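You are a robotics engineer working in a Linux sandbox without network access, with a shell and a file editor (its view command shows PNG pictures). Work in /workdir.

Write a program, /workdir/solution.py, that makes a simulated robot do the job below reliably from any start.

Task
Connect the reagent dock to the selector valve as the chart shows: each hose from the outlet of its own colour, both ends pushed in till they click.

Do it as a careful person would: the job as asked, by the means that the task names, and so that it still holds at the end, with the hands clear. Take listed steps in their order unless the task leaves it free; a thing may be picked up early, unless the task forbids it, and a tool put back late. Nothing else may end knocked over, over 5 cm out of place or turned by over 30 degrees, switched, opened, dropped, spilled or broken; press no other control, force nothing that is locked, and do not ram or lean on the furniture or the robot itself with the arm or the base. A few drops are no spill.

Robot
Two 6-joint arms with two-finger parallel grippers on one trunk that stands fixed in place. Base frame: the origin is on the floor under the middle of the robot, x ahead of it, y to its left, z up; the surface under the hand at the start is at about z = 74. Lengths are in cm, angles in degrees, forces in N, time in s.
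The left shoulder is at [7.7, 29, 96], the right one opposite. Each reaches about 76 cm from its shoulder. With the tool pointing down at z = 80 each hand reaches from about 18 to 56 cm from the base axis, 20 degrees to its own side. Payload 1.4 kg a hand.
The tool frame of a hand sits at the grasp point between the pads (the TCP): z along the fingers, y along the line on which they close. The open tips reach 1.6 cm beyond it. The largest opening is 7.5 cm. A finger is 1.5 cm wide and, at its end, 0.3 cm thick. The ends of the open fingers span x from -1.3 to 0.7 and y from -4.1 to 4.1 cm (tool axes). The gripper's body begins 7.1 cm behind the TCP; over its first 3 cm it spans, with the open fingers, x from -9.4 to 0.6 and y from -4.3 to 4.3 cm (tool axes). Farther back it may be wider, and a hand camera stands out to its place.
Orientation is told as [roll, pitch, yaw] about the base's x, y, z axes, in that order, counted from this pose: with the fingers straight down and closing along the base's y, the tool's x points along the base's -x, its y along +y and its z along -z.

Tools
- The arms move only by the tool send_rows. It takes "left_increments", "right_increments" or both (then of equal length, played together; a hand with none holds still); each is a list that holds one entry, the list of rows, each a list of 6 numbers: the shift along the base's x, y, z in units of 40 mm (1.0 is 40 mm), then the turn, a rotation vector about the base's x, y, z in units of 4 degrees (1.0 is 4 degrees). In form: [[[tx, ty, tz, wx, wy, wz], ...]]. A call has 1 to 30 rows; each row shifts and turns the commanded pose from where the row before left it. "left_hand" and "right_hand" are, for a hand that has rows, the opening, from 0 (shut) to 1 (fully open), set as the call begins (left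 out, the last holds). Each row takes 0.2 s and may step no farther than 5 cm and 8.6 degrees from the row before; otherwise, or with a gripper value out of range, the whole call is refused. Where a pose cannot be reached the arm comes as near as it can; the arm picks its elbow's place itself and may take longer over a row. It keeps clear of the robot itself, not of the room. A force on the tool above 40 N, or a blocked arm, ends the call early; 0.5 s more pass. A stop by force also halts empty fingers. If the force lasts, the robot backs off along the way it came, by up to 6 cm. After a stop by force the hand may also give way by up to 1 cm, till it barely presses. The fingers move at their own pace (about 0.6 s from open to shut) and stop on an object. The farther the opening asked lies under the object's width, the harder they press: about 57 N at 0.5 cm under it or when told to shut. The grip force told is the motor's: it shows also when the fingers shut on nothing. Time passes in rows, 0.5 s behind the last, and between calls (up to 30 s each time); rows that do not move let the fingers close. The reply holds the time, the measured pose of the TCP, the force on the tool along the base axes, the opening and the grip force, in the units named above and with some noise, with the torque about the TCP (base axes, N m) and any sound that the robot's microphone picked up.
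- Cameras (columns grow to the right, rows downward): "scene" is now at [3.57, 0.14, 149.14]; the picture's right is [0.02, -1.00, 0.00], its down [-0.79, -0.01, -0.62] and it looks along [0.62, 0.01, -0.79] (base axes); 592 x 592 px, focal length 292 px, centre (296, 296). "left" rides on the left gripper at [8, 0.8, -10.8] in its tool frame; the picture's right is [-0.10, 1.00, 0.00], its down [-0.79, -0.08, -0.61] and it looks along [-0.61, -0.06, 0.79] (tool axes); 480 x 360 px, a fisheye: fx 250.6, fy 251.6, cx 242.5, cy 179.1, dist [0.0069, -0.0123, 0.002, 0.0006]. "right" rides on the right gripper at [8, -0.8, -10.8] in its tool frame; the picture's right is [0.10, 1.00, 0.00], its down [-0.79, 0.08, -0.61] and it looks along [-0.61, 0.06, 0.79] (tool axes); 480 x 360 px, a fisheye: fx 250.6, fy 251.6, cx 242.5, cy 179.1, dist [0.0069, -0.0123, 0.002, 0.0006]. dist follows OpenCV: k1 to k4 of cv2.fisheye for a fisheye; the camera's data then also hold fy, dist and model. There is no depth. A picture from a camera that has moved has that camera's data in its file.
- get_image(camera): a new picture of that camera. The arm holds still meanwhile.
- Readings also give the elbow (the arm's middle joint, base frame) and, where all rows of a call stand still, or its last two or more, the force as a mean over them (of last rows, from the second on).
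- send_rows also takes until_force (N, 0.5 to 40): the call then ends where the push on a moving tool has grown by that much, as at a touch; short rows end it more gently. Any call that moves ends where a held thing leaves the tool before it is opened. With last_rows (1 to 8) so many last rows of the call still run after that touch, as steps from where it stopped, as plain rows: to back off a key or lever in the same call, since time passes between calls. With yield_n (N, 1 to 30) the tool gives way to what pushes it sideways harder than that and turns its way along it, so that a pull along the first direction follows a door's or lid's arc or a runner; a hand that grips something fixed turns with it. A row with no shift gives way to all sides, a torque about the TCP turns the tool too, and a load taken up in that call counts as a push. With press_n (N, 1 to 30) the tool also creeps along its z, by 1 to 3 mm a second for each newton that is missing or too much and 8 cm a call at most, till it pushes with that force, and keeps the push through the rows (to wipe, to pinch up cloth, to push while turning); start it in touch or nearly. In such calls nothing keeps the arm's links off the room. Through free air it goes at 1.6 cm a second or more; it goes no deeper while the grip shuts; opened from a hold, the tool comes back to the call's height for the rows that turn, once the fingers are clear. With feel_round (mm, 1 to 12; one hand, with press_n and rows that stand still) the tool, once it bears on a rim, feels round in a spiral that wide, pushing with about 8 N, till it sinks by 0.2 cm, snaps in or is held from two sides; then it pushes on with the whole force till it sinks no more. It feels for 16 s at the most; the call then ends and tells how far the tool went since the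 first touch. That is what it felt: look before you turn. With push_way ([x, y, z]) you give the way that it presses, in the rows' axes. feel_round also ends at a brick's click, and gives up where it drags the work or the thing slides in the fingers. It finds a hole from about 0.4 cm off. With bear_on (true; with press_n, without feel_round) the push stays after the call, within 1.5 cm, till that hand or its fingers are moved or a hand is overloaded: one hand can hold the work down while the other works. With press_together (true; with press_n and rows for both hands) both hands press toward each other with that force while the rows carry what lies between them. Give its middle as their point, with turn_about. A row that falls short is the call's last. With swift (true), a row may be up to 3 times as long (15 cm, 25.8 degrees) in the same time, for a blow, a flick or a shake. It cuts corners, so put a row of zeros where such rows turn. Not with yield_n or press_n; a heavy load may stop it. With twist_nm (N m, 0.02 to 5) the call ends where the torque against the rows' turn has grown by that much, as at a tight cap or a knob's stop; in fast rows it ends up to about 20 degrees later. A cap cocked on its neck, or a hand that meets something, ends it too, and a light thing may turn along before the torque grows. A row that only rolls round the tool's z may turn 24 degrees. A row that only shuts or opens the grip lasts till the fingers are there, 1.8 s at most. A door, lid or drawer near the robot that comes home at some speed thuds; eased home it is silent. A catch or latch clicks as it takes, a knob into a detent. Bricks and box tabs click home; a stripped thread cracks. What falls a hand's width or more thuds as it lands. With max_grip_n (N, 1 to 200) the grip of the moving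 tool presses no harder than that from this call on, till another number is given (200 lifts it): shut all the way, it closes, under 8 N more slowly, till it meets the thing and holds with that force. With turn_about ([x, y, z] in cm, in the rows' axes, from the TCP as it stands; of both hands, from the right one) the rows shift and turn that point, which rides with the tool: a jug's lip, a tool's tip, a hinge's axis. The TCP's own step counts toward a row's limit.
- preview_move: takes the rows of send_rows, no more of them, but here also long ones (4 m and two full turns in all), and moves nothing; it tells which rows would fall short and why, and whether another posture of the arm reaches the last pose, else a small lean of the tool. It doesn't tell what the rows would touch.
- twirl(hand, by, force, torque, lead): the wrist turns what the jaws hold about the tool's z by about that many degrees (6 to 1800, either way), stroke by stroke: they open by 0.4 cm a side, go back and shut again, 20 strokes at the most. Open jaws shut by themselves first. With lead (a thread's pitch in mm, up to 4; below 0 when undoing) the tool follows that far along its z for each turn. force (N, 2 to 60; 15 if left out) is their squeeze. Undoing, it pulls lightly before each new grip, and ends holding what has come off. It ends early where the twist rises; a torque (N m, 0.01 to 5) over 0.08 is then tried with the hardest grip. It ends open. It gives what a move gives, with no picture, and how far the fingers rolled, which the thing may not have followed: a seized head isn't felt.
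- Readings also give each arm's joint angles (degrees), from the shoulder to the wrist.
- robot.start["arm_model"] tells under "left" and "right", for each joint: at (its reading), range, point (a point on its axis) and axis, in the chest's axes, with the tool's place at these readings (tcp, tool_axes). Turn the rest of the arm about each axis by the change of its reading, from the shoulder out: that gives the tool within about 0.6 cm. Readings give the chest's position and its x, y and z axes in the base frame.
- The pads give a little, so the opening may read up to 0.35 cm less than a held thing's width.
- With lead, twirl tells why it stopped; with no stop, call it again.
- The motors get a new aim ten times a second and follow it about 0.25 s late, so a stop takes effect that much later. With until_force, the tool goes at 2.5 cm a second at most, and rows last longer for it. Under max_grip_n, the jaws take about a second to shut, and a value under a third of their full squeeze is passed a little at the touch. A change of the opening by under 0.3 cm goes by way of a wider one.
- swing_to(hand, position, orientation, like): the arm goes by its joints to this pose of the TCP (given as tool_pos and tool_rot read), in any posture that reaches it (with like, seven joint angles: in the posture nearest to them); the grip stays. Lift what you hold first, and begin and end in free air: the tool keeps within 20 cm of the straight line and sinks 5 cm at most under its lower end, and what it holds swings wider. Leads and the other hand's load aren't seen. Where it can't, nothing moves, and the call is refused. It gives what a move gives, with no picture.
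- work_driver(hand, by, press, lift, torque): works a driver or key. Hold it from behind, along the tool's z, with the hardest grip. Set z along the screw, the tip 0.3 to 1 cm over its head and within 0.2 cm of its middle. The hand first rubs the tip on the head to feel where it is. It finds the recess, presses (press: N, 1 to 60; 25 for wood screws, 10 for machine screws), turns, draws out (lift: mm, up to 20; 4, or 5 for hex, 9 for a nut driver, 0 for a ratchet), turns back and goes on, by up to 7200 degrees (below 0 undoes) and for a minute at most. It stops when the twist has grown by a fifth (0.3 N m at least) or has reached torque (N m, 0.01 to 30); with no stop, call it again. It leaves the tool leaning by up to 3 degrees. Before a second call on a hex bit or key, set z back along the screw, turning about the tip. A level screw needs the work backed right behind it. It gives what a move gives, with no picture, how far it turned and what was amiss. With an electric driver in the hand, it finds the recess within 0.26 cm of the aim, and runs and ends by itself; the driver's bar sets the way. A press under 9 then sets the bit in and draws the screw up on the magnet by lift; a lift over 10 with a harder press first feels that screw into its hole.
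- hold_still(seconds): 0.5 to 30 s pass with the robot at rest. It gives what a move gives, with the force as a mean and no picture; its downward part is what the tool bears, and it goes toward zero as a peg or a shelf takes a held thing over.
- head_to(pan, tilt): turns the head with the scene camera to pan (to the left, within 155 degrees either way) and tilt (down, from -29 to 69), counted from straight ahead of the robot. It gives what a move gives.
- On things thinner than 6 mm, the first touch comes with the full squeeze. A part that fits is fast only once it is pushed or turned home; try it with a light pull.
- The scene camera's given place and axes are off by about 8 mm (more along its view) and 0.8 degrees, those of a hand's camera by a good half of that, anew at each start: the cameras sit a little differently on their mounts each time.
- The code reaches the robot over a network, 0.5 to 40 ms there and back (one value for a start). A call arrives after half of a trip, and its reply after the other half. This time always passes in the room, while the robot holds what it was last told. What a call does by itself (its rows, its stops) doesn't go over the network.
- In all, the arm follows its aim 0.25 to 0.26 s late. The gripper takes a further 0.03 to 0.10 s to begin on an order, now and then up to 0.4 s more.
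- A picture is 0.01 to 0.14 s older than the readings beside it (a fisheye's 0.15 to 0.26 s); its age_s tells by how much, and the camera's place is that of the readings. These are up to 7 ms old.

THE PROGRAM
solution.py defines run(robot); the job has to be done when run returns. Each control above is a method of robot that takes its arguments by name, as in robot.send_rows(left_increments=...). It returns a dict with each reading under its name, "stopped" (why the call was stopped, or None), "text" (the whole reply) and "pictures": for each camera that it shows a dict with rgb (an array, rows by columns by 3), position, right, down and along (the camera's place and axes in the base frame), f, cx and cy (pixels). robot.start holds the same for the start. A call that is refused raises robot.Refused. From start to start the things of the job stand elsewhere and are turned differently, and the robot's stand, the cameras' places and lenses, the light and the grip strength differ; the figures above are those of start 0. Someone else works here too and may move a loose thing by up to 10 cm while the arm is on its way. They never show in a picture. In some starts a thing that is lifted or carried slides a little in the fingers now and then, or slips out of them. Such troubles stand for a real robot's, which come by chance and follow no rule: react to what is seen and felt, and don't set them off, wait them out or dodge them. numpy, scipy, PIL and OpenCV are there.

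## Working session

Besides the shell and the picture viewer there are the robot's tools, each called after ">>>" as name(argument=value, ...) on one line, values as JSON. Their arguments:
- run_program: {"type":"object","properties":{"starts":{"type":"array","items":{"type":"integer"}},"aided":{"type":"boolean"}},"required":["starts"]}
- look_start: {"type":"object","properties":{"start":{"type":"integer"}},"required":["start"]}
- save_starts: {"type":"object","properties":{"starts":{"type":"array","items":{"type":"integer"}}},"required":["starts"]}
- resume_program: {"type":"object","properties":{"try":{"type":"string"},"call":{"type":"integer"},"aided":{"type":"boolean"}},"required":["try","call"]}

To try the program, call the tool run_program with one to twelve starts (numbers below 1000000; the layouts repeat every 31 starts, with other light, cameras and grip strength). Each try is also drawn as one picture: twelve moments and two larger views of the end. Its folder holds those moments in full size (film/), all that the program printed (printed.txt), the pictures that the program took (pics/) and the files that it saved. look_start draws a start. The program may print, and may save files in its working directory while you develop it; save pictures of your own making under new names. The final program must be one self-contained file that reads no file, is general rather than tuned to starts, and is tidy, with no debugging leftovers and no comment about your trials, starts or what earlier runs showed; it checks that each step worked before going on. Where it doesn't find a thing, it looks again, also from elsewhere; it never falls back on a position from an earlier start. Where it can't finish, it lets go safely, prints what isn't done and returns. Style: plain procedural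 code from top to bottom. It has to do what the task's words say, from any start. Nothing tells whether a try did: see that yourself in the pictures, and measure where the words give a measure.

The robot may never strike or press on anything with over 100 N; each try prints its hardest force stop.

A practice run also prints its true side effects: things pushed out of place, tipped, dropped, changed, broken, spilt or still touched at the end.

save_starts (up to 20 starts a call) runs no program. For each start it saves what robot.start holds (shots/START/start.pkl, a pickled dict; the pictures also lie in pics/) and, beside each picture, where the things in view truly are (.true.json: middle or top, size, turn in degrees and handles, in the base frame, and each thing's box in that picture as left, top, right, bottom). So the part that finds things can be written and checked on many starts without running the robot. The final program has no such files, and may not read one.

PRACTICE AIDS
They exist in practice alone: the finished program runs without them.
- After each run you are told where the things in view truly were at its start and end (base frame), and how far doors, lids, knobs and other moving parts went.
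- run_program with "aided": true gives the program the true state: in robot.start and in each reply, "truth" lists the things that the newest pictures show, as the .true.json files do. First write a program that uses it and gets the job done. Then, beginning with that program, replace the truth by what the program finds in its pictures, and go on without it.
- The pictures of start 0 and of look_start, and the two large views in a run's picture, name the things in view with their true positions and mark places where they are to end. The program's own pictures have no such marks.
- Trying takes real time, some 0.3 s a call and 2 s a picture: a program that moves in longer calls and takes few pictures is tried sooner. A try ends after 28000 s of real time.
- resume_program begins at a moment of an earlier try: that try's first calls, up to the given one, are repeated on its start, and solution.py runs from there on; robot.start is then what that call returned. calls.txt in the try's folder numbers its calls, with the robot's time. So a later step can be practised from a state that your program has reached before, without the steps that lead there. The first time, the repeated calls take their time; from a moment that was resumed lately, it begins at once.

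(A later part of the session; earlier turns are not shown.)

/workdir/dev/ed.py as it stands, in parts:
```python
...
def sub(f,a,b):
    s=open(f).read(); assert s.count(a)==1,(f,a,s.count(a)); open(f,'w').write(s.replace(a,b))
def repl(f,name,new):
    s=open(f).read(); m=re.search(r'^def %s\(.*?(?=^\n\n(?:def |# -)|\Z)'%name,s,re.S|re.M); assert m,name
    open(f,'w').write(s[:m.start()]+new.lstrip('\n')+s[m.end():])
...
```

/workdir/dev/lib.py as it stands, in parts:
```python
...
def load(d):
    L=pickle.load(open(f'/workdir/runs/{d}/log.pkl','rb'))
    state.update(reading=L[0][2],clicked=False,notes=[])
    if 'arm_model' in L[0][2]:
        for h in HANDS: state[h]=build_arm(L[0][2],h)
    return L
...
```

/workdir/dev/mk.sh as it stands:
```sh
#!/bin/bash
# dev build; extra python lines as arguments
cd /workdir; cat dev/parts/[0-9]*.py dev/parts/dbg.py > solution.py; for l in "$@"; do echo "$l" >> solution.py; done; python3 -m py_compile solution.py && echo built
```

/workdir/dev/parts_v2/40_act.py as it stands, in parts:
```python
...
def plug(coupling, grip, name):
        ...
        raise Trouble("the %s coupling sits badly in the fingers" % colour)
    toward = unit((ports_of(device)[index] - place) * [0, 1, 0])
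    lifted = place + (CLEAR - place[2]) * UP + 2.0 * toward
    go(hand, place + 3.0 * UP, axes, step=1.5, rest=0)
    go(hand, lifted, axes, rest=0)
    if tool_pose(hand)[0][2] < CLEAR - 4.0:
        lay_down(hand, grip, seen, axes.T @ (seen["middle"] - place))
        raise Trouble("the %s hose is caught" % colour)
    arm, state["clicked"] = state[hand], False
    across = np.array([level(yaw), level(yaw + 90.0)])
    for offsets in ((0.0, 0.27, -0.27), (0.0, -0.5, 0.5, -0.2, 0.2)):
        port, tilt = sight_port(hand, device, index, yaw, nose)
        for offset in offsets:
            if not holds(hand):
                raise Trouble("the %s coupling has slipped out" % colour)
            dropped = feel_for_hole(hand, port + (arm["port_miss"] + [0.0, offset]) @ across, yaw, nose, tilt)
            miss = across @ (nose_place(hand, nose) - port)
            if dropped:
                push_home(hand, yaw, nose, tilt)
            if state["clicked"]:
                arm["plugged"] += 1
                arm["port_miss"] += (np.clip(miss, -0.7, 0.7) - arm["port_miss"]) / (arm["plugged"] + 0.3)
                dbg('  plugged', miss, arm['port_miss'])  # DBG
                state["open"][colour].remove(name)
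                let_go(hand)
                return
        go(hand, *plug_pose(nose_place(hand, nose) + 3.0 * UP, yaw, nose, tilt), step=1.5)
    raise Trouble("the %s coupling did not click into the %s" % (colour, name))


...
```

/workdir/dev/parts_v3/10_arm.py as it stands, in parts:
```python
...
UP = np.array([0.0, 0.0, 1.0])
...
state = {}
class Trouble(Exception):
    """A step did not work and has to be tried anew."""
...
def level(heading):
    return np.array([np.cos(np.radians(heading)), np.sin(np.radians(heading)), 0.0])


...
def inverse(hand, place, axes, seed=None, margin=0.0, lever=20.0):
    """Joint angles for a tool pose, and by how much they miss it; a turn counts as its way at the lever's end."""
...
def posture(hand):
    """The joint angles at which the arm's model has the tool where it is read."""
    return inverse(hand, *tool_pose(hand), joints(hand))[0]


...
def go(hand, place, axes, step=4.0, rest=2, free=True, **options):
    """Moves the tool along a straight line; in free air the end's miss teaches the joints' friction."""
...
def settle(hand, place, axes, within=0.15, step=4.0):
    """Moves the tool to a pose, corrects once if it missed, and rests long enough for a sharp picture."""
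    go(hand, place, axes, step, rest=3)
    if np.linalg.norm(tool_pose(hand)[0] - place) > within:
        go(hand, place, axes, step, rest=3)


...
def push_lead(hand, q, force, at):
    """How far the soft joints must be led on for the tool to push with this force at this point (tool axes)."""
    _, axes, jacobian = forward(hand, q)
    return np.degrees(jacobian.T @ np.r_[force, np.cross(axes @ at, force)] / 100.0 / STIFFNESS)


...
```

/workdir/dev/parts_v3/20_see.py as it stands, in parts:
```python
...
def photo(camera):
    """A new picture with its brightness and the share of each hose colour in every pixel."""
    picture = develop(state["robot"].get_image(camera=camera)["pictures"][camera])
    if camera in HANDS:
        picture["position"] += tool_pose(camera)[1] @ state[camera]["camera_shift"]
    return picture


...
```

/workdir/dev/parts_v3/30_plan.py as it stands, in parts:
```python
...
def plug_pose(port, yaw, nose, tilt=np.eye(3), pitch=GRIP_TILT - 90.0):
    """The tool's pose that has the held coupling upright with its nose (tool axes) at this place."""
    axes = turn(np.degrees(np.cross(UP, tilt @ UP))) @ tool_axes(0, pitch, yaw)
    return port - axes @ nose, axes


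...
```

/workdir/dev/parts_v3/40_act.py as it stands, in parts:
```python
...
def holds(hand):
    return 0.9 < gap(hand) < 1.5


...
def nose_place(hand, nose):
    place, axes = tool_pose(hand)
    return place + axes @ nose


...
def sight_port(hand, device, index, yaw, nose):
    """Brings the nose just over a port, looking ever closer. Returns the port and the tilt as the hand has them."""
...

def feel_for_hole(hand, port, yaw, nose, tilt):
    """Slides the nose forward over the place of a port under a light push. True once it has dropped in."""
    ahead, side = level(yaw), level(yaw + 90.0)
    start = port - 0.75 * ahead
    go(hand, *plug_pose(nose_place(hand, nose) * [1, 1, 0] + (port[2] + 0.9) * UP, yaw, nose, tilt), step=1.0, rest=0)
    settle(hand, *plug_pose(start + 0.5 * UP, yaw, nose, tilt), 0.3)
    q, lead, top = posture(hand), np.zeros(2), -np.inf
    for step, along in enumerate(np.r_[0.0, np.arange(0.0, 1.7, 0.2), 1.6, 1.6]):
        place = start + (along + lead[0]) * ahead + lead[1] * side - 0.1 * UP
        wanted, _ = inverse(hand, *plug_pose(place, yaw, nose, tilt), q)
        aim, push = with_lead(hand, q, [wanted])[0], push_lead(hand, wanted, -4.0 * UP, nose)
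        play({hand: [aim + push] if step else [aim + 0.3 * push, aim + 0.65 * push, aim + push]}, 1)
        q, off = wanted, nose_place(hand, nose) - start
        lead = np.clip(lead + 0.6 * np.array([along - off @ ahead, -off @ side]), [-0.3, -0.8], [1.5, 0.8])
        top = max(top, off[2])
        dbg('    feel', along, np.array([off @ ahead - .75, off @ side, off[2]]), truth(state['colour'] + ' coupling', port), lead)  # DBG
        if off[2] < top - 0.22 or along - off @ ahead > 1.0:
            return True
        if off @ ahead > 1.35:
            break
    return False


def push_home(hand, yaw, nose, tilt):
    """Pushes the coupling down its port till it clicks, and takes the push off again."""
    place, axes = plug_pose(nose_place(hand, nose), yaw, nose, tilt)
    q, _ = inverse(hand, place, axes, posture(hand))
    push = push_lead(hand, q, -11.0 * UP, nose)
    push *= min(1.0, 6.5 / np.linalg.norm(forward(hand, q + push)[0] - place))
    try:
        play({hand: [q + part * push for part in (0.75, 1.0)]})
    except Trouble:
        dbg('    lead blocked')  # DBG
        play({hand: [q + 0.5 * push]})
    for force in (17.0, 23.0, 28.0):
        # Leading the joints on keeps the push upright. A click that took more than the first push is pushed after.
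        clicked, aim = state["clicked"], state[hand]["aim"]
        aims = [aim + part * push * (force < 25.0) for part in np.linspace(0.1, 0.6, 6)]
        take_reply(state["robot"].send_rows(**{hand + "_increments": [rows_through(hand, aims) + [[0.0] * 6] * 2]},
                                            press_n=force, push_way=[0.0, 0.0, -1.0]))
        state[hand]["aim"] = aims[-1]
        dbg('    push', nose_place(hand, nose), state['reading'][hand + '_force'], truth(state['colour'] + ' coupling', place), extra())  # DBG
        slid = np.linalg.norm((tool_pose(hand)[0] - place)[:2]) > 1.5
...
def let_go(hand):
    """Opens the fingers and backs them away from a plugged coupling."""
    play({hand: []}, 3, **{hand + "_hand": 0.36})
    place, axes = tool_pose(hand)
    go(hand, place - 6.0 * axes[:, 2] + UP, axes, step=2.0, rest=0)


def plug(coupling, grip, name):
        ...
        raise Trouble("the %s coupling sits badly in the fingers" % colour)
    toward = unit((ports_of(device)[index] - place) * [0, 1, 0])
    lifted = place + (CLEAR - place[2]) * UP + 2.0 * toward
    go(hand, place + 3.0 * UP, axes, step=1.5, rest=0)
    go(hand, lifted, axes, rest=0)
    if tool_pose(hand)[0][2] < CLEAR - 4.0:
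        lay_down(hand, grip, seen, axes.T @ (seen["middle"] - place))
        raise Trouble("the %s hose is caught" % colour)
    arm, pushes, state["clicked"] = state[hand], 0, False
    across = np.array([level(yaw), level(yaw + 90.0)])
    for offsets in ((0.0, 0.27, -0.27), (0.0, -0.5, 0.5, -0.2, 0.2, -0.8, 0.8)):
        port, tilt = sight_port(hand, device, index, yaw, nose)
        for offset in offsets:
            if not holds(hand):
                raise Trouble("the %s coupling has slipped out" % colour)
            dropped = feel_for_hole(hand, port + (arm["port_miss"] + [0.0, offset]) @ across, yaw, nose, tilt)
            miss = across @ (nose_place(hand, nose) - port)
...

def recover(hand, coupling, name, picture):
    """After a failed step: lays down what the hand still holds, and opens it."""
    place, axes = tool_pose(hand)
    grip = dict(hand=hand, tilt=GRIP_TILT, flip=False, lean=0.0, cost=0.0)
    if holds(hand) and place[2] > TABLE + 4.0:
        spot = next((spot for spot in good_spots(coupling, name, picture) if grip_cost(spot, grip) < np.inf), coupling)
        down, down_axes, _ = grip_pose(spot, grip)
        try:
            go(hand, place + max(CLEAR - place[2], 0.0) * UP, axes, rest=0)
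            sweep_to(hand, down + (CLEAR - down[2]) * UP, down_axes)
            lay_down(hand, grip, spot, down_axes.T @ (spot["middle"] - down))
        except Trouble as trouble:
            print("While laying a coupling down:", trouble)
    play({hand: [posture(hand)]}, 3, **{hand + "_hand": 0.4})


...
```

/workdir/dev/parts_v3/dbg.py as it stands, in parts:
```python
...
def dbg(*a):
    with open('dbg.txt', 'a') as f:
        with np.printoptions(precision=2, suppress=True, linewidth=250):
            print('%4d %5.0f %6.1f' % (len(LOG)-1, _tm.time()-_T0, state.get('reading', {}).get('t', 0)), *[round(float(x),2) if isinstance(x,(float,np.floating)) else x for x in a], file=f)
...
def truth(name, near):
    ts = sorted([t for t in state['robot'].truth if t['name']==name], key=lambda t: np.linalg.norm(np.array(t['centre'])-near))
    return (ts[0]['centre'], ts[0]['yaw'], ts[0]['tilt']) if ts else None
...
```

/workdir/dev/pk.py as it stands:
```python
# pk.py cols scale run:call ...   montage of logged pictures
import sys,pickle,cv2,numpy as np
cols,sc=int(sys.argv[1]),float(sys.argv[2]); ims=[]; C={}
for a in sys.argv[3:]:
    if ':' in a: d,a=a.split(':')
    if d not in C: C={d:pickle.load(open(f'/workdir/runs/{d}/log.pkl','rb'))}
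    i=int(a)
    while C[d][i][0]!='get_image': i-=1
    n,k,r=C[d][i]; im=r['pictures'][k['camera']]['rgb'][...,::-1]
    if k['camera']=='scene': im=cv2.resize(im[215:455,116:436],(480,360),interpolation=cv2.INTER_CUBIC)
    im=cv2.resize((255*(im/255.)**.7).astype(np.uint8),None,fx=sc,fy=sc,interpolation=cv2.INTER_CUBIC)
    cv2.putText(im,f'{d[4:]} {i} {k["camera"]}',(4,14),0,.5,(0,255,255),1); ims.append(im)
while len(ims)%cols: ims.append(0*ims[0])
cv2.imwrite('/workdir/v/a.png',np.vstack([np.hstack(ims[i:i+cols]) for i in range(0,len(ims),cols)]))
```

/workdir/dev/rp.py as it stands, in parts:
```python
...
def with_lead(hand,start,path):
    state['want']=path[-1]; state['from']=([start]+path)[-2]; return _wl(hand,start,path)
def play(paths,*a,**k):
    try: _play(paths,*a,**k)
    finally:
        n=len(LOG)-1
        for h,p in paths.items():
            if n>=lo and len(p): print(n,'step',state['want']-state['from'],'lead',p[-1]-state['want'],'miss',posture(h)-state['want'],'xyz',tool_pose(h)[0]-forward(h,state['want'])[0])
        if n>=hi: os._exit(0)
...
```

View /workdir/v/a.png

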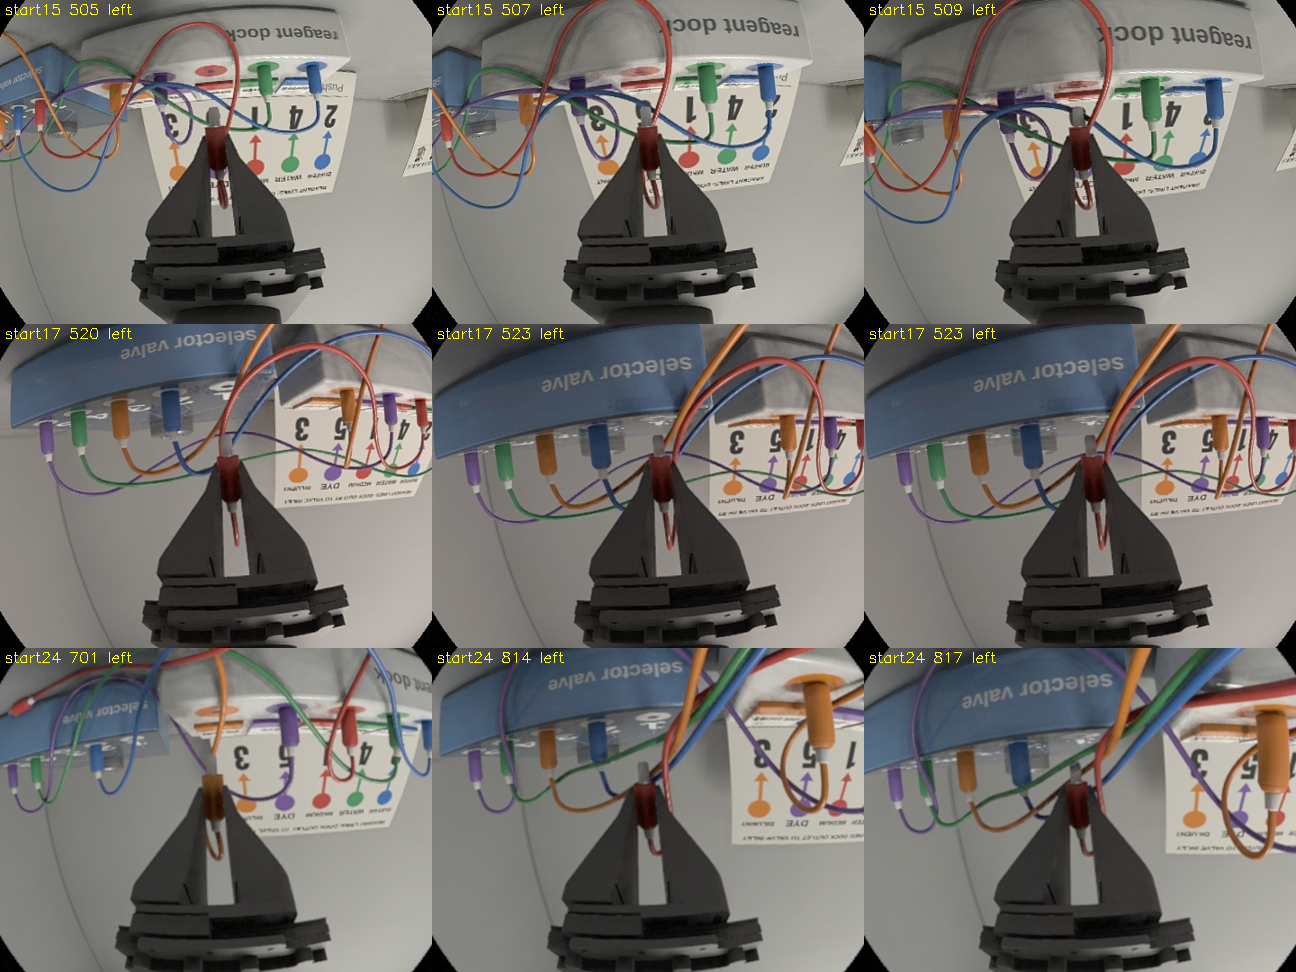

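```bash
cd /workdir; cat dev/ed.py; cat > /tmp/e.py <<'EOF'
exec(open('/workdir/dev/ed.py').read())
repl(C,'feel_for_hole','''def feel_for_hole(hand, port, yaw, nose, tilt):
    """Slides the nose forward over the place of a port under a light push. Returns the port once it has dropped in."""
    ahead, side = level(yaw), level(yaw + 90.0)
    start = port - 0.75 * ahead
    q, lead, top = posture(hand), np.zeros(2), -np.inf
    for step, along in enumerate(np.r_[0.0, np.arange(0.0, 1.7, 0.2), 1.6, 1.6]):
        place = start + (along + lead[0]) * ahead + lead[1] * side - 0.1 * UP
        wanted, _ = inverse(hand, *plug_pose(place, yaw, nose, tilt), q)
        aim, push = with_lead(hand, q, [wanted])[0], push_lead(hand, wanted, -4.0 * UP, nose)
        play({hand: [aim + push] if step else [aim + 0.3 * push, aim + 0.65 * push, aim + push]}, 1)
        q, off = wanted, nose_place(hand, nose) - start
        lead = np.clip(lead + 0.6 * np.array([along - off @ ahead, -off @ side]), [-0.3, -0.8], [1.5, 0.8])
        top = max(top, off[2])
        dbg('    feel', along, np.array([off @ ahead - .75, off @ side, off[2]]), truth(state['colour'] + ' coupling', port), lead)  # DBG
        if off[2] < top - 0.22 or along - off @ ahead > 1.0:
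            return start + [off[0], off[1], top]
        if off @ ahead > 1.35:
            break
    return None


def find_hole(hand, device, index, yaw, nose):
    """Sets the nose into a port. Returns where the port is, by how much the camera missed it, and its tilt."""
    across = np.array([level(yaw), level(yaw + 90.0)])
    for offsets in ((0.0, 0.27, -0.27), (0.0, -0.5, 0.5, -0.2, 0.2, -0.8, 0.8)):
        port, tilt = sight_port(hand, device, index, yaw, nose)
        for offset in offsets:
            if not holds(hand):
                raise Trouble("the coupling has slipped out")
            guess = port + (state[hand]["port_miss"] + [0.0, offset]) @ across
            go(hand, *plug_pose(nose_place(hand, nose) * [1, 1, 0] + (port[2] + 0.9) * UP, yaw, nose, tilt), step=1.0, rest=0)
            settle(hand, *plug_pose(guess - 0.75 * level(yaw) + 0.5 * UP, yaw, nose, tilt), 0.3)
            hole = feel_for_hole(hand, guess, yaw, nose, tilt)
            if hole is not None:
                return hole, across @ (hole - port), tilt
        go(hand, *plug_pose(nose_place(hand, nose) + 3.0 * UP, yaw, nose, tilt), step=1.5)
    raise Trouble("the coupling did not find its port in the %s" % device["name"])


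def brush_round(hand, hole, yaw, nose, tilt, way):
    """Leads the nose round its port, which sweeps a hose off the port or out from under the coupling's shoulder."""
    go(hand, *plug_pose(hole + 0.4 * UP, yaw, nose, tilt), step=0.5, rest=1, free=False)
    dbg('    out', nose_place(hand, nose) - hole); photo(hand)  # DBG
    for heading, radius in zip(way * np.arange(-180.0, 181.0, 45.0), (3.0, 2.4, 1.8, 2.0, 1.8, 2.0, 1.8, 2.4, 3.0)):
        go(hand, *plug_pose(hole + radius * level(yaw + heading) + 0.15 * UP, yaw, nose, tilt), step=0.8, rest=1, free=False)
        dbg('    brush', heading, nose_place(hand, nose) - hole, state['reading'][hand + '_force']); heading % 90 or photo(hand)  # DBG
    go(hand, *plug_pose(hole - 0.75 * level(yaw) + 0.15 * UP, yaw, nose, tilt), step=0.6, free=False)
    dbg('    back', nose_place(hand, nose) - hole); photo(hand)  # DBG
''')
sub(C,'def push_home(hand, yaw, nose, tilt):','def push_home(hand, yaw, nose, tilt, forces):')
sub(C,'for force in (17.0, 23.0, 28.0):','for force in forces:')
s=open(C).read()
a=s.index('    arm, pushes, state["clicked"] = state[hand], 0, False')
b=s.index('def recover(')
s=s[:a]+'''    arm, state["clicked"] = state[hand], False
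    hole, miss, tilt = find_hole(hand, device, index, yaw, nose)
    for way in (1.0, -1.0, None):
        push_home(hand, yaw, nose, tilt, (17.0,) if way else (17.0, 23.0, 28.0))
        if state["clicked"]:
            break
        if not way:
            raise Trouble("the %s coupling does not click into the %s" % (colour, name))
        brush_round(hand, hole, yaw, nose, tilt, way)
        if feel_for_hole(hand, hole, yaw, nose, tilt) is None:
            hole, miss, tilt = find_hole(hand, device, index, yaw, nose)
    arm["plugged"] += 1
    arm["port_miss"] += (np.clip(miss, -0.7, 0.7) - arm["port_miss"]) / (arm["plugged"] + 0.3)
    dbg('  plugged', miss, arm['port_miss'])  # DBG
    state["open"][colour].remove(name)
    let_go(hand)


'''+s[b:]
open(C,'w').write(s)
EOF
python3 /tmp/e.py; dev/mk.sh "REPLAY=('runs/037_start15',520)"; cat dev/rp.py; python3 dev/rp.py dev/parts 037_start15 518 520 2>&1 | tail -5
```

```text
import re
def sub(f,a,b):
    s=open(f).read(); assert s.count(a)==1,(f,a,s.count(a)); open(f,'w').write(s.replace(a,b))
def repl(f,name,new):
    s=open(f).read(); m=re.search(r'^def %s\(.*?(?=^\n\n(?:def |# -)|\Z)'%name,s,re.S|re.M); assert m,name
    open(f,'w').write(s[:m.start()]+new.lstrip('\n')+s[m.end():])
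A,S,P,C=['/workdir/dev/parts/%s.py'%n for n in ('10_arm','20_see','30_plan','40_act')]
built
# rp.py parts_dir run from to : offline replay, printing joint aims
import sys,glob,os
os.makedirs('/tmp/rp%s'%sys.argv[2],exist_ok=True); os.chdir('/tmp/rp%s'%sys.argv[2])
for _f in sorted(glob.glob('/workdir/dev/%s/[0-9]*.py'%sys.argv[1]))+['/workdir/dev/%s/dbg.py'%sys.argv[1]]: exec(compile(open(_f).read(),_f,'exec'))
lo,hi=int(sys.argv[3]),int(sys.argv[4])
REPLAY=('runs/'+sys.argv[2],hi+5)
np.set_printoptions(precision=1,suppress=True,linewidth=220)
dump=lambda:None
_play=play;_wl=with_lead
def with_lead(hand,start,path):
    state['want']=path[-1]; state['from']=([start]+path)[-2]; return _wl(hand,start,path)
def play(paths,*a,**k):
    try: _play(paths,*a,**k)
    finally:
        n=len(LOG)-1
        for h,p in paths.items():
            if n>=lo and len(p): print(n,'step',state['want']-state['from'],'lead',p[-1]-state['want'],'miss',posture(h)-state['want'],'xyz',tool_pose(h)[0]-forward(h,state['want'])[0])
        if n>=hi: os._exit(0)
class R:
    class Refused(Exception): pass
run(R())
Traceback (most recent call last):
  File "/workdir/dev/rp.py", line 4, in <module>
    for _f in sorted(glob.glob('/workdir/dev/%s/[0-9]*.py'%sys.argv[1]))+['/workdir/dev/%s/dbg.py'%sys.argv[1]]: exec(compile(open(_f).read(),_f,'exec'))
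                                                                                                                              ~~~~^^^^
FileNotFoundError: [Errno 2] No such file or directory: '/workdir/dev/dev/parts/dbg.py'
```

>>> resume_program(try="037_start15", call=520, aided=true)

```text
start 15: the program ran to its end; ended at 823 s after 106 calls; force stops 0; side effects: none; picture: runs/038_start15/film.png
truly, at the start (base frame, cm): blue hose middle [28.4, 5.6, 74.3]; blue coupling middle [27.3, 32.8, 74.7], turned 4.0 degrees; blue coupling middle [29.9, -21.6, 74.6], turned 3.0 degrees; green hose middle [38.5, -2.0, 74.3]; green coupling middle [38.8, 25.3, 74.7], turned 1.0 degrees; green coupling middle [38.8, -29.3, 74.6], turned 0.0 degrees; red hose middle [23.2, -6.5, 74.3]; red coupling middle [24.4, 20.8, 74.7], turned -1.0 degrees; red coupling middle [22.5, -33.7, 74.6], turned -2.0 degrees; purple hose middle [42.9, 7.3, 74.3]; purple coupling middle [45.8, 34.4, 74.7], turned -5.0 degrees; purple coupling middle [40.4, -19.8, 74.6], turned -6.0 degrees; orange hose middle [34.8, 5.2, 74.3]; orange coupling middle [34.0, 32.4, 74.7], turned 3.0 degrees; orange coupling middle [36.1, -22.0, 74.6], turned 2.0 degrees; reagent dock middle [53.3, 13.8, 77.3], turned -85.0 degrees
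truly, at the end (base frame, cm): blue hose middle [49.7, 5.8, 85.0]; blue coupling middle [48.1, 23.8, 81.4], turned 159.0 degrees; blue coupling middle [48.8, -11.5, 81.4], turned 157.0 degrees; green hose middle [49.7, -0.1, 83.1]; green coupling middle [48.6, 18.6, 81.4], turned 163.0 degrees; green coupling middle [48.6, -19.9, 81.4], turned -159.0 degrees; red hose middle [47.4, 9.4, 82.2]; red coupling middle [49.0, 13.4, 81.4], turned -64.0 degrees; red coupling middle [48.9, -7.3, 81.4], turned -173.0 degrees; purple hose middle [49.2, -3.5, 83.4]; purple coupling middle [49.5, 8.2, 81.4], turned -154.0 degrees; purple coupling middle [48.5, -24.1, 81.4], turned -50.0 degrees; orange hose middle [46.3, -7.3, 81.2]; orange coupling middle [49.9, 3.1, 81.4], turned 160.0 degrees; orange coupling middle [48.7, -15.7, 81.4], turned -158.0 degrees; head block middle [30.0, 52.6, 74.7], turned -90.0 degrees
Trying again: the fingers do not get down round the red coupling
Trying again: the red coupling does not click into the dock
```

```bash
cd /workdir; awk '$1>=519' runs/038_start15/dbg.txt | cut -c1-200 | grep -v "look\|down\|follow" | head -70; python3 dev/s2.py 038_start15 480 999;  python3 dev/pk.py 3 0.9 038_start15:$(python3 - <<'EOF'
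import pickle
L=pickle.load(open('/workdir/runs/038_start15/log.pkl','rb'))
print(' '.join([str(i) for i,l in enumerate(L) if i>520 and l[0]=='get_image'][:9]))
EOF
)
```

```text
 520  1139  670.5     push [49.15 13.45 78.1 ] [-5.4, 1.0, 20.1] ([49.1, 13.4, 81.6], -152.0, 2) []
 521  1195  701.4     ease [49.48 13.42 78.5 ] [-2.1, 0.0, 2.6] ([49.1, 13.4, 81.6], -152.0, 2)
 522  1198  702.8     out [ 0.03 -0.07 -0.72]
 524  1204  704.6     brush -180.0 [-2.64 -0.38  0.16] [7.4, -2.3, -5.1]
 526  1208  706.0     brush -135.0 [-1.67 -1.6   0.14] [-5.0, 5.7, 3.0]
 527  1211  707.3     brush -90.0 [ 0.15 -1.75  0.14] [-8.9, 3.4, 5.4]
 529  1216  708.5     brush -45.0 [ 1.45 -1.18  0.13] [-8.7, 3.6, 4.7]
 530  1220  709.6     brush 0.0 [ 1.9  -0.59  0.13] [4.3, -5.3, -2.1]
 532  1226  711.0     brush 45.0 [1.48 1.08 0.16] [6.3, -6.9, -4.4]
 533  1229  712.4     brush 90.0 [0.07 1.47 0.15] [6.8, -4.3, -4.7]
 535  1234  713.8     brush 135.0 [-1.51  1.42  0.15] [8.0, -1.5, -4.7]
 536  1237  715.1     brush 180.0 [-2.74  0.17  0.14] [7.2, -1.0, -5.5]
 538  1242  716.9     back [-0.81 -0.01  0.07]
 540  1247  718.3     feel 0.0 [-0.71 -0.15 -0.03] ([48.5, 13.4, 82.6], -154.0, 4) [-0.03  0.09]
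 541  1248  719.2     feel 0.0 [-0.67 -0.06  0.03] ([48.5, 13.4, 82.6], -154.0, 4) [-0.08  0.12]
 542  1250  720.1     feel 0.2 [-0.65 -0.03 -0.04] ([48.5, 13.4, 82.6], -154.0, 4) [-0.02  0.14]
 543  1252  721.0     feel 0.4 [-0.61 -0.03 -0.05] ([48.6, 13.4, 82.6], -154.0, 4) [0.14 0.15]
 544  1254  722.0     feel 0.6 [-0.22 -0.08 -0.1 ] ([49.0, 13.3, 82.6], -154.0, 4) [0.18 0.2 ]
 545  1256  722.9     feel 0.8 [ 0.04  0.   -0.47] ([49.2, 13.4, 82.2], -155.0, 5) [0.19 0.2 ]
 547  1264  725.9     push [49.16 13.5  78.17] [-4.8, 1.6, 20.9] ([49.2, 13.4, 81.7], -154.0, 4) []
 548  1266  726.8     ease [49.46 13.44 78.6 ] [-3.1, -0.4, 2.9] ([49.2, 13.4, 81.7], -154.0, 4)
 549  1269  728.1     out [ 0.02 -0.09 -0.67]
 551  1274  729.7     brush 180.0 [-2.57 -0.39  0.14] [7.7, -3.0, -4.5]
 553  1278  731.1     brush 135.0 [-1.85  0.88  0.1 ] [0.9, -4.3, -3.7]
 554  1282  732.5     brush 90.0 [-0.17  1.8   0.05] [-8.1, 3.4, 3.8]
 556  1286  733.7     brush 45.0 [1.43 1.21 0.24] [-8.3, 2.8, 2.8]
 557  1290  734.8     brush -0.0 [1.46 0.47 0.1 ] [-7.0, 5.6, 4.1]
 559  1296  736.2     brush -45.0 [ 1.58 -1.1   0.29] [-6.3, 5.7, 5.1]
 560  1300  737.5     brush -90.0 [ 0.38 -1.52  0.2 ] [8.1, -2.7, -2.5]
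 562  1305  739.0     brush -135.0 [-1.15 -1.8   0.2 ] [7.4, -2.5, -3.8]
 563  1309  740.5     brush -180.0 [-2.98 -0.16 -0.15] [4.1, -5.3, -3.5]
 565  1313  742.3     back [-2.85  0.1  -1.11]
 567  1316  743.8     feel 0.0 [-2.87  0.26 -1.15] ([46.4, 13.3, 81.4], -156.0, 8) [ 1.27 -0.16]
 569  1321  747.0     push [46.29 13.41 77.83] [-6.1, 0.5, 19.8] ([46.3, 13.3, 81.4], -154.0, 3) []
 570  1323  749.1     push [45.91 13.61 77.19] [-8.3, 1.0, 25.1] ([46.3, 13.3, 81.4], -154.0, 3) []
 571  1325  751.2     push [46.08 13.5  77.24] [-13.4, 2.7, 32.6] ([46.3, 13.3, 81.3], -154.0, 2) []
 572  1326  752.1     ease [46.63 13.27 78.18] [-5.1, 1.6, 3.0] ([46.3, 13.3, 81.4], -154.0, 2)
 572  1326  752.1 TROUBLE the red coupling does not click into the dock
 584  1354  771.2 STEP red dock [22.  20.5 74.7] 98.01 {'hand': 'left', 'tilt': 27.0, 'flip': False, 'lean': 0.0, 'cost': np.float64(0.0)} plug  true ([23.0, 20.8, 74.7], -172.0, 90)
 587  1360  777.4   rooms [1.6, 1.6]
 596  1368  785.7   off -0.04 0.05 0.04 True
 598  1373  787.7   gap 1.17
 598  1373  787.7   held [-0.05 -0.05  1.07] ahead 0.44 below 0.97 nose [ 2.35 -0.07  2.3 ] gap 1.17
 603  1393  794.8   wide (array([49.27, 13.66, 79.47]), array([0.76, 1.28, 0.02])) (np.float64(0.6309089320535889), array([0.86, 0.67, 0.81, 0.42, 0.44]))
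 605  1399  797.2   near (array([49.42, 13.69, 79.48]), array([0.93, 1.59, 0.61])) (np.float64(0.5204228255573188), array([0.83, 0.64, 1.  , 0.28, 0.17])) nose [47.11 13.39 83.14] true ([46.9, 13.2, 8
 608  1405  800.3   near (array([49.29, 13.53, 79.53]), array([1.06, 0.44, 0.51])) (np.float64(0.5588411940039701), array([0.75, 0.83, 0.64, 0.36, 0.36])) nose [49.06 13.46 81.54] true ([48.9, 13.4, 8
 612  1416  805.7     feel 0.0 [-0.79  0.11 -0.02] ([48.2, 13.7, 82.6], -64.0, 1) [ 0.02 -0.06]
 613  1418  806.6     feel 0.0 [-0.78  0.13 -0.02] ([48.3, 13.7, 82.6], -64.0, 1) [ 0.04 -0.14]
 614  1420  807.5     feel 0.2 [-0.72  0.2  -0.05] ([48.3, 13.7, 82.6], -64.0, 1) [ 0.15 -0.26]
 615  1422  808.4     feel 0.4 [-0.43  0.12 -0.04] ([48.6, 13.6, 82.6], -64.0, 1) [ 0.2  -0.33]
 616  1424  809.3     feel 0.6 [-0.18  0.08 -0.06] ([48.8, 13.5, 82.6], -64.0, 1) [ 0.21 -0.38]
 617  1427  810.2     feel 0.8 [ 0.04 -0.08 -0.43] ([49.1, 13.4, 82.2], -64.0, 2) [ 0.22 -0.33]
 619  1435  813.3     push [49.06 13.5  77.87] [-8.2, 0.8, 20.3] ([49.0, 13.4, 81.3], -64.0, 1) ['heard: snap']
 620  1438  814.2     ease [49.34 13.45 78.28] [-3.2, -0.1, 2.2] ([49.0, 13.4, 81.4], -64.0, 1)
 620  1438  814.2   plugged [-0.09 -0.07] [-0.13 -0.01]
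 626  1447  822.6 END {'blue': [], 'green': [], 'red': [], 'purple': [], 'orange': []} {'blue': 2, 'green': 2, 'red': 4, 'purple': 4, 'orange': 2}
== 038_start15 +
486 red d 22,19 h119 plug l t27 l0fpfp.ppp !572 red does not click into dock
584 red d 22,20 h98 plug l t27 l0fp+
```

View /workdir/v/a.png

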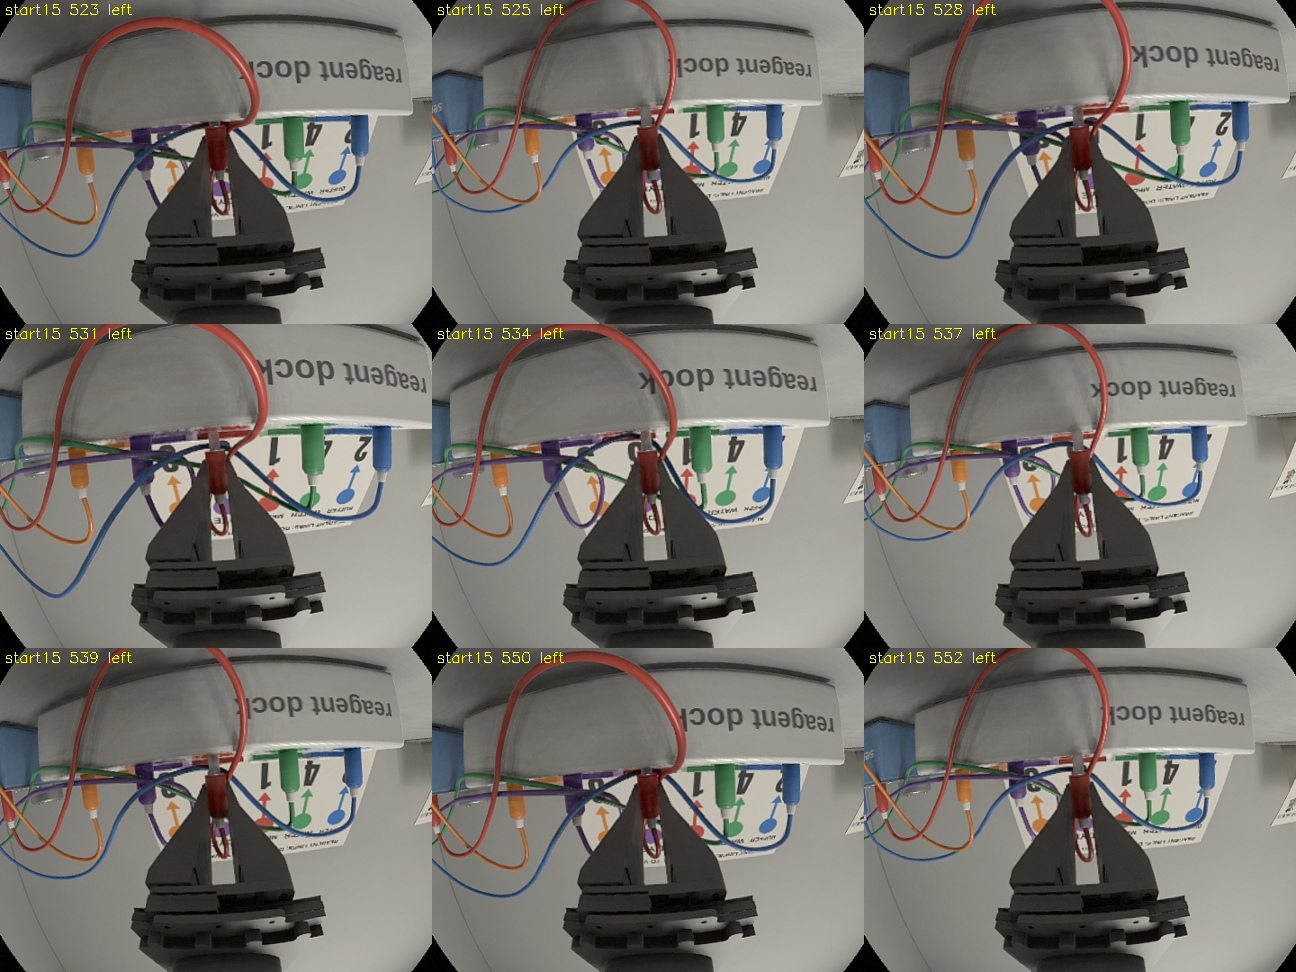

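```bash
cd /workdir; cat > /tmp/e.py <<'EOF'
exec(open('/workdir/dev/ed.py').read())
repl(C,'brush_round','''def brush_port(hand, hole, yaw, nose, tilt, heading):
    """Lifts the coupling off a hose that got under its shoulder, comes down elsewhere and sweeps across the port."""
    way, start = 1.9 * level(yaw + heading), hole - 0.75 * level(yaw)
    for place, step in ((hole + 5.0 * UP, 1.0), (hole + 5.0 * UP - way, 1.0), (hole + 0.25 * UP - way, 0.8),
                        (hole + 0.2 * UP + way, 0.8), (start + 0.2 * UP, 0.6)):
        go(hand, *plug_pose(place, yaw, nose, tilt), step=step, free=False)
        dbg('    brush', heading, nose_place(hand, nose) - hole, state['reading'][hand + '_force']); photo(hand)  # DBG
''')
sub(C,'''    for way in (1.0, -1.0, None):
        push_home(hand, yaw, nose, tilt, (17.0,) if way else (17.0, 23.0, 28.0))
        if state["clicked"]:
            break
        if not way:
            raise Trouble("the %s coupling does not click into the %s" % (colour, name))
        brush_round(hand, hole, yaw, nose, tilt, way)
''','''    for heading in (180.0, 100.0, -100.0, 180.0, None):
        push_home(hand, yaw, nose, tilt, (17.0,) if heading else (17.0, 23.0, 28.0))
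        if state["clicked"]:
            break
        if not heading:
            raise Trouble("the %s coupling does not click into the %s" % (colour, name))
        brush_port(hand, hole, yaw, nose, tilt, heading)
''')
EOF
python3 /tmp/e.py; dev/mk.sh "REPLAY=('runs/037_start15',520)"; cat > dev/gp.py <<'EOF'
# gp.py run from count cols scale : montage of the pictures after a call
import sys,pickle,os
L=pickle.load(open('/workdir/runs/%s/log.pkl'%sys.argv[1],'rb'))
ids=[str(i) for i,l in enumerate(L) if i>=int(sys.argv[2]) and l[0]=='get_image'][:int(sys.argv[3])]
os.system('python3 /workdir/dev/pk.py %s %s %s:%s'%(sys.argv[4],sys.argv[5],sys.argv[1],' '.join(ids)))
EOF
```

```text
built
```

>>> resume_program(try="037_start15", call=520, aided=true)

```text
start 15: the program ran to its end; ended at 729 s after 26 calls; force stops 0; side effects: none; picture: runs/039_start15/film.png
truly, at the start (base frame, cm): blue hose middle [28.4, 5.6, 74.3]; blue coupling middle [27.3, 32.8, 74.7], turned 4.0 degrees; blue coupling middle [29.9, -21.6, 74.6], turned 3.0 degrees; green hose middle [38.5, -2.0, 74.3]; green coupling middle [38.8, 25.3, 74.7], turned 1.0 degrees; green coupling middle [38.8, -29.3, 74.6], turned 0.0 degrees; red hose middle [23.2, -6.5, 74.3]; red coupling middle [24.4, 20.8, 74.7], turned -1.0 degrees; red coupling middle [22.5, -33.7, 74.6], turned -2.0 degrees; purple hose middle [42.9, 7.3, 74.3]; purple coupling middle [45.8, 34.4, 74.7], turned -5.0 degrees; purple coupling middle [40.4, -19.8, 74.6], turned -6.0 degrees; orange hose middle [34.8, 5.2, 74.3]; orange coupling middle [34.0, 32.4, 74.7], turned 3.0 degrees; orange coupling middle [36.1, -22.0, 74.6], turned 2.0 degrees; reagent dock middle [53.3, 13.8, 77.3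], turned -85.0 degrees
truly, at the end (base frame, cm): blue hose middle [50.5, 5.5, 85.3]; blue coupling middle [48.1, 23.8, 81.4], turned 160.0 degrees; blue coupling middle [48.8, -11.5, 81.4], turned 157.0 degrees; green hose middle [49.9, -0.3, 83.0]; green coupling middle [48.6, 18.6, 81.4], turned 163.0 degrees; green coupling middle [48.6, -19.9, 81.4], turned -159.0 degrees; red hose middle [46.8, 7.4, 81.8]; red coupling middle [49.1, 13.4, 81.4], turned -153.0 degrees; red coupling middle [48.9, -7.3, 81.4], turned -173.0 degrees; purple hose middle [49.2, -3.6, 83.1]; purple coupling middle [49.5, 8.2, 81.4], turned -155.0 degrees; purple coupling middle [48.5, -24.1, 81.4], turned -51.0 degrees; orange hose middle [46.4, -7.3, 81.2]; orange coupling middle [49.9, 3.1, 81.4], turned 160.0 degrees; orange coupling middle [48.7, -15.7, 81.4], turned -158.0 degrees; head block middle [30.0, 52.6, 74.7], turned -90.0 degrees
Trying again: the fingers do not get down round the red coupling
```

```bash
cd /workdir; awk '$1>=519' runs/039_start15/dbg.txt | cut -c1-200 | grep -v "look\|down\|follow\|feel" | head -50; python3 dev/gp.py 039_start15 521 10 5 0.6
```

```text
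 520    52  670.5     push [49.15 13.45 78.1 ] [-5.4, 1.0, 20.1] ([49.1, 13.4, 81.6], -152.0, 2) []
 521   135  701.4     ease [49.48 13.42 78.5 ] [-2.1, 0.0, 2.6] ([49.1, 13.4, 81.6], -152.0, 2)
 522   146  703.8     brush 180.0 [-0.59  0.38  3.99] [-1.0, -0.2, -6.1]
 524   154  705.4     brush 180.0 [1.71 0.48 4.84] [-7.6, 1.8, 2.5]
 526   164  707.6     brush 180.0 [1.86 0.26 0.31] [1.3, -1.8, 5.5]
 528   175  709.6     brush 180.0 [-1.51 -0.04  0.17] [7.9, -2.7, -3.2]
 530   180  711.1     brush 180.0 [-0.83 -0.05  0.07] [-6.6, 2.6, 2.9]
 539   215  720.0     push [49.14 13.47 77.86] [-6.2, 1.5, 21.2] ([49.2, 13.4, 81.4], -154.0, 4) ['heard: snap']
 540   218  720.9     ease [49.45 13.45 78.27] [-3.2, -0.5, 1.6] ([49.2, 13.4, 81.4], -153.0, 4)
 540   218  720.9   plugged [ 0.22 -0.11] [-0.07 -0.01]
 546   234  729.3 END {'blue': [], 'green': [], 'red': [], 'purple': [], 'orange': []} {'blue': 2, 'green': 2, 'red': 3, 'purple': 4, 'orange': 2}
```

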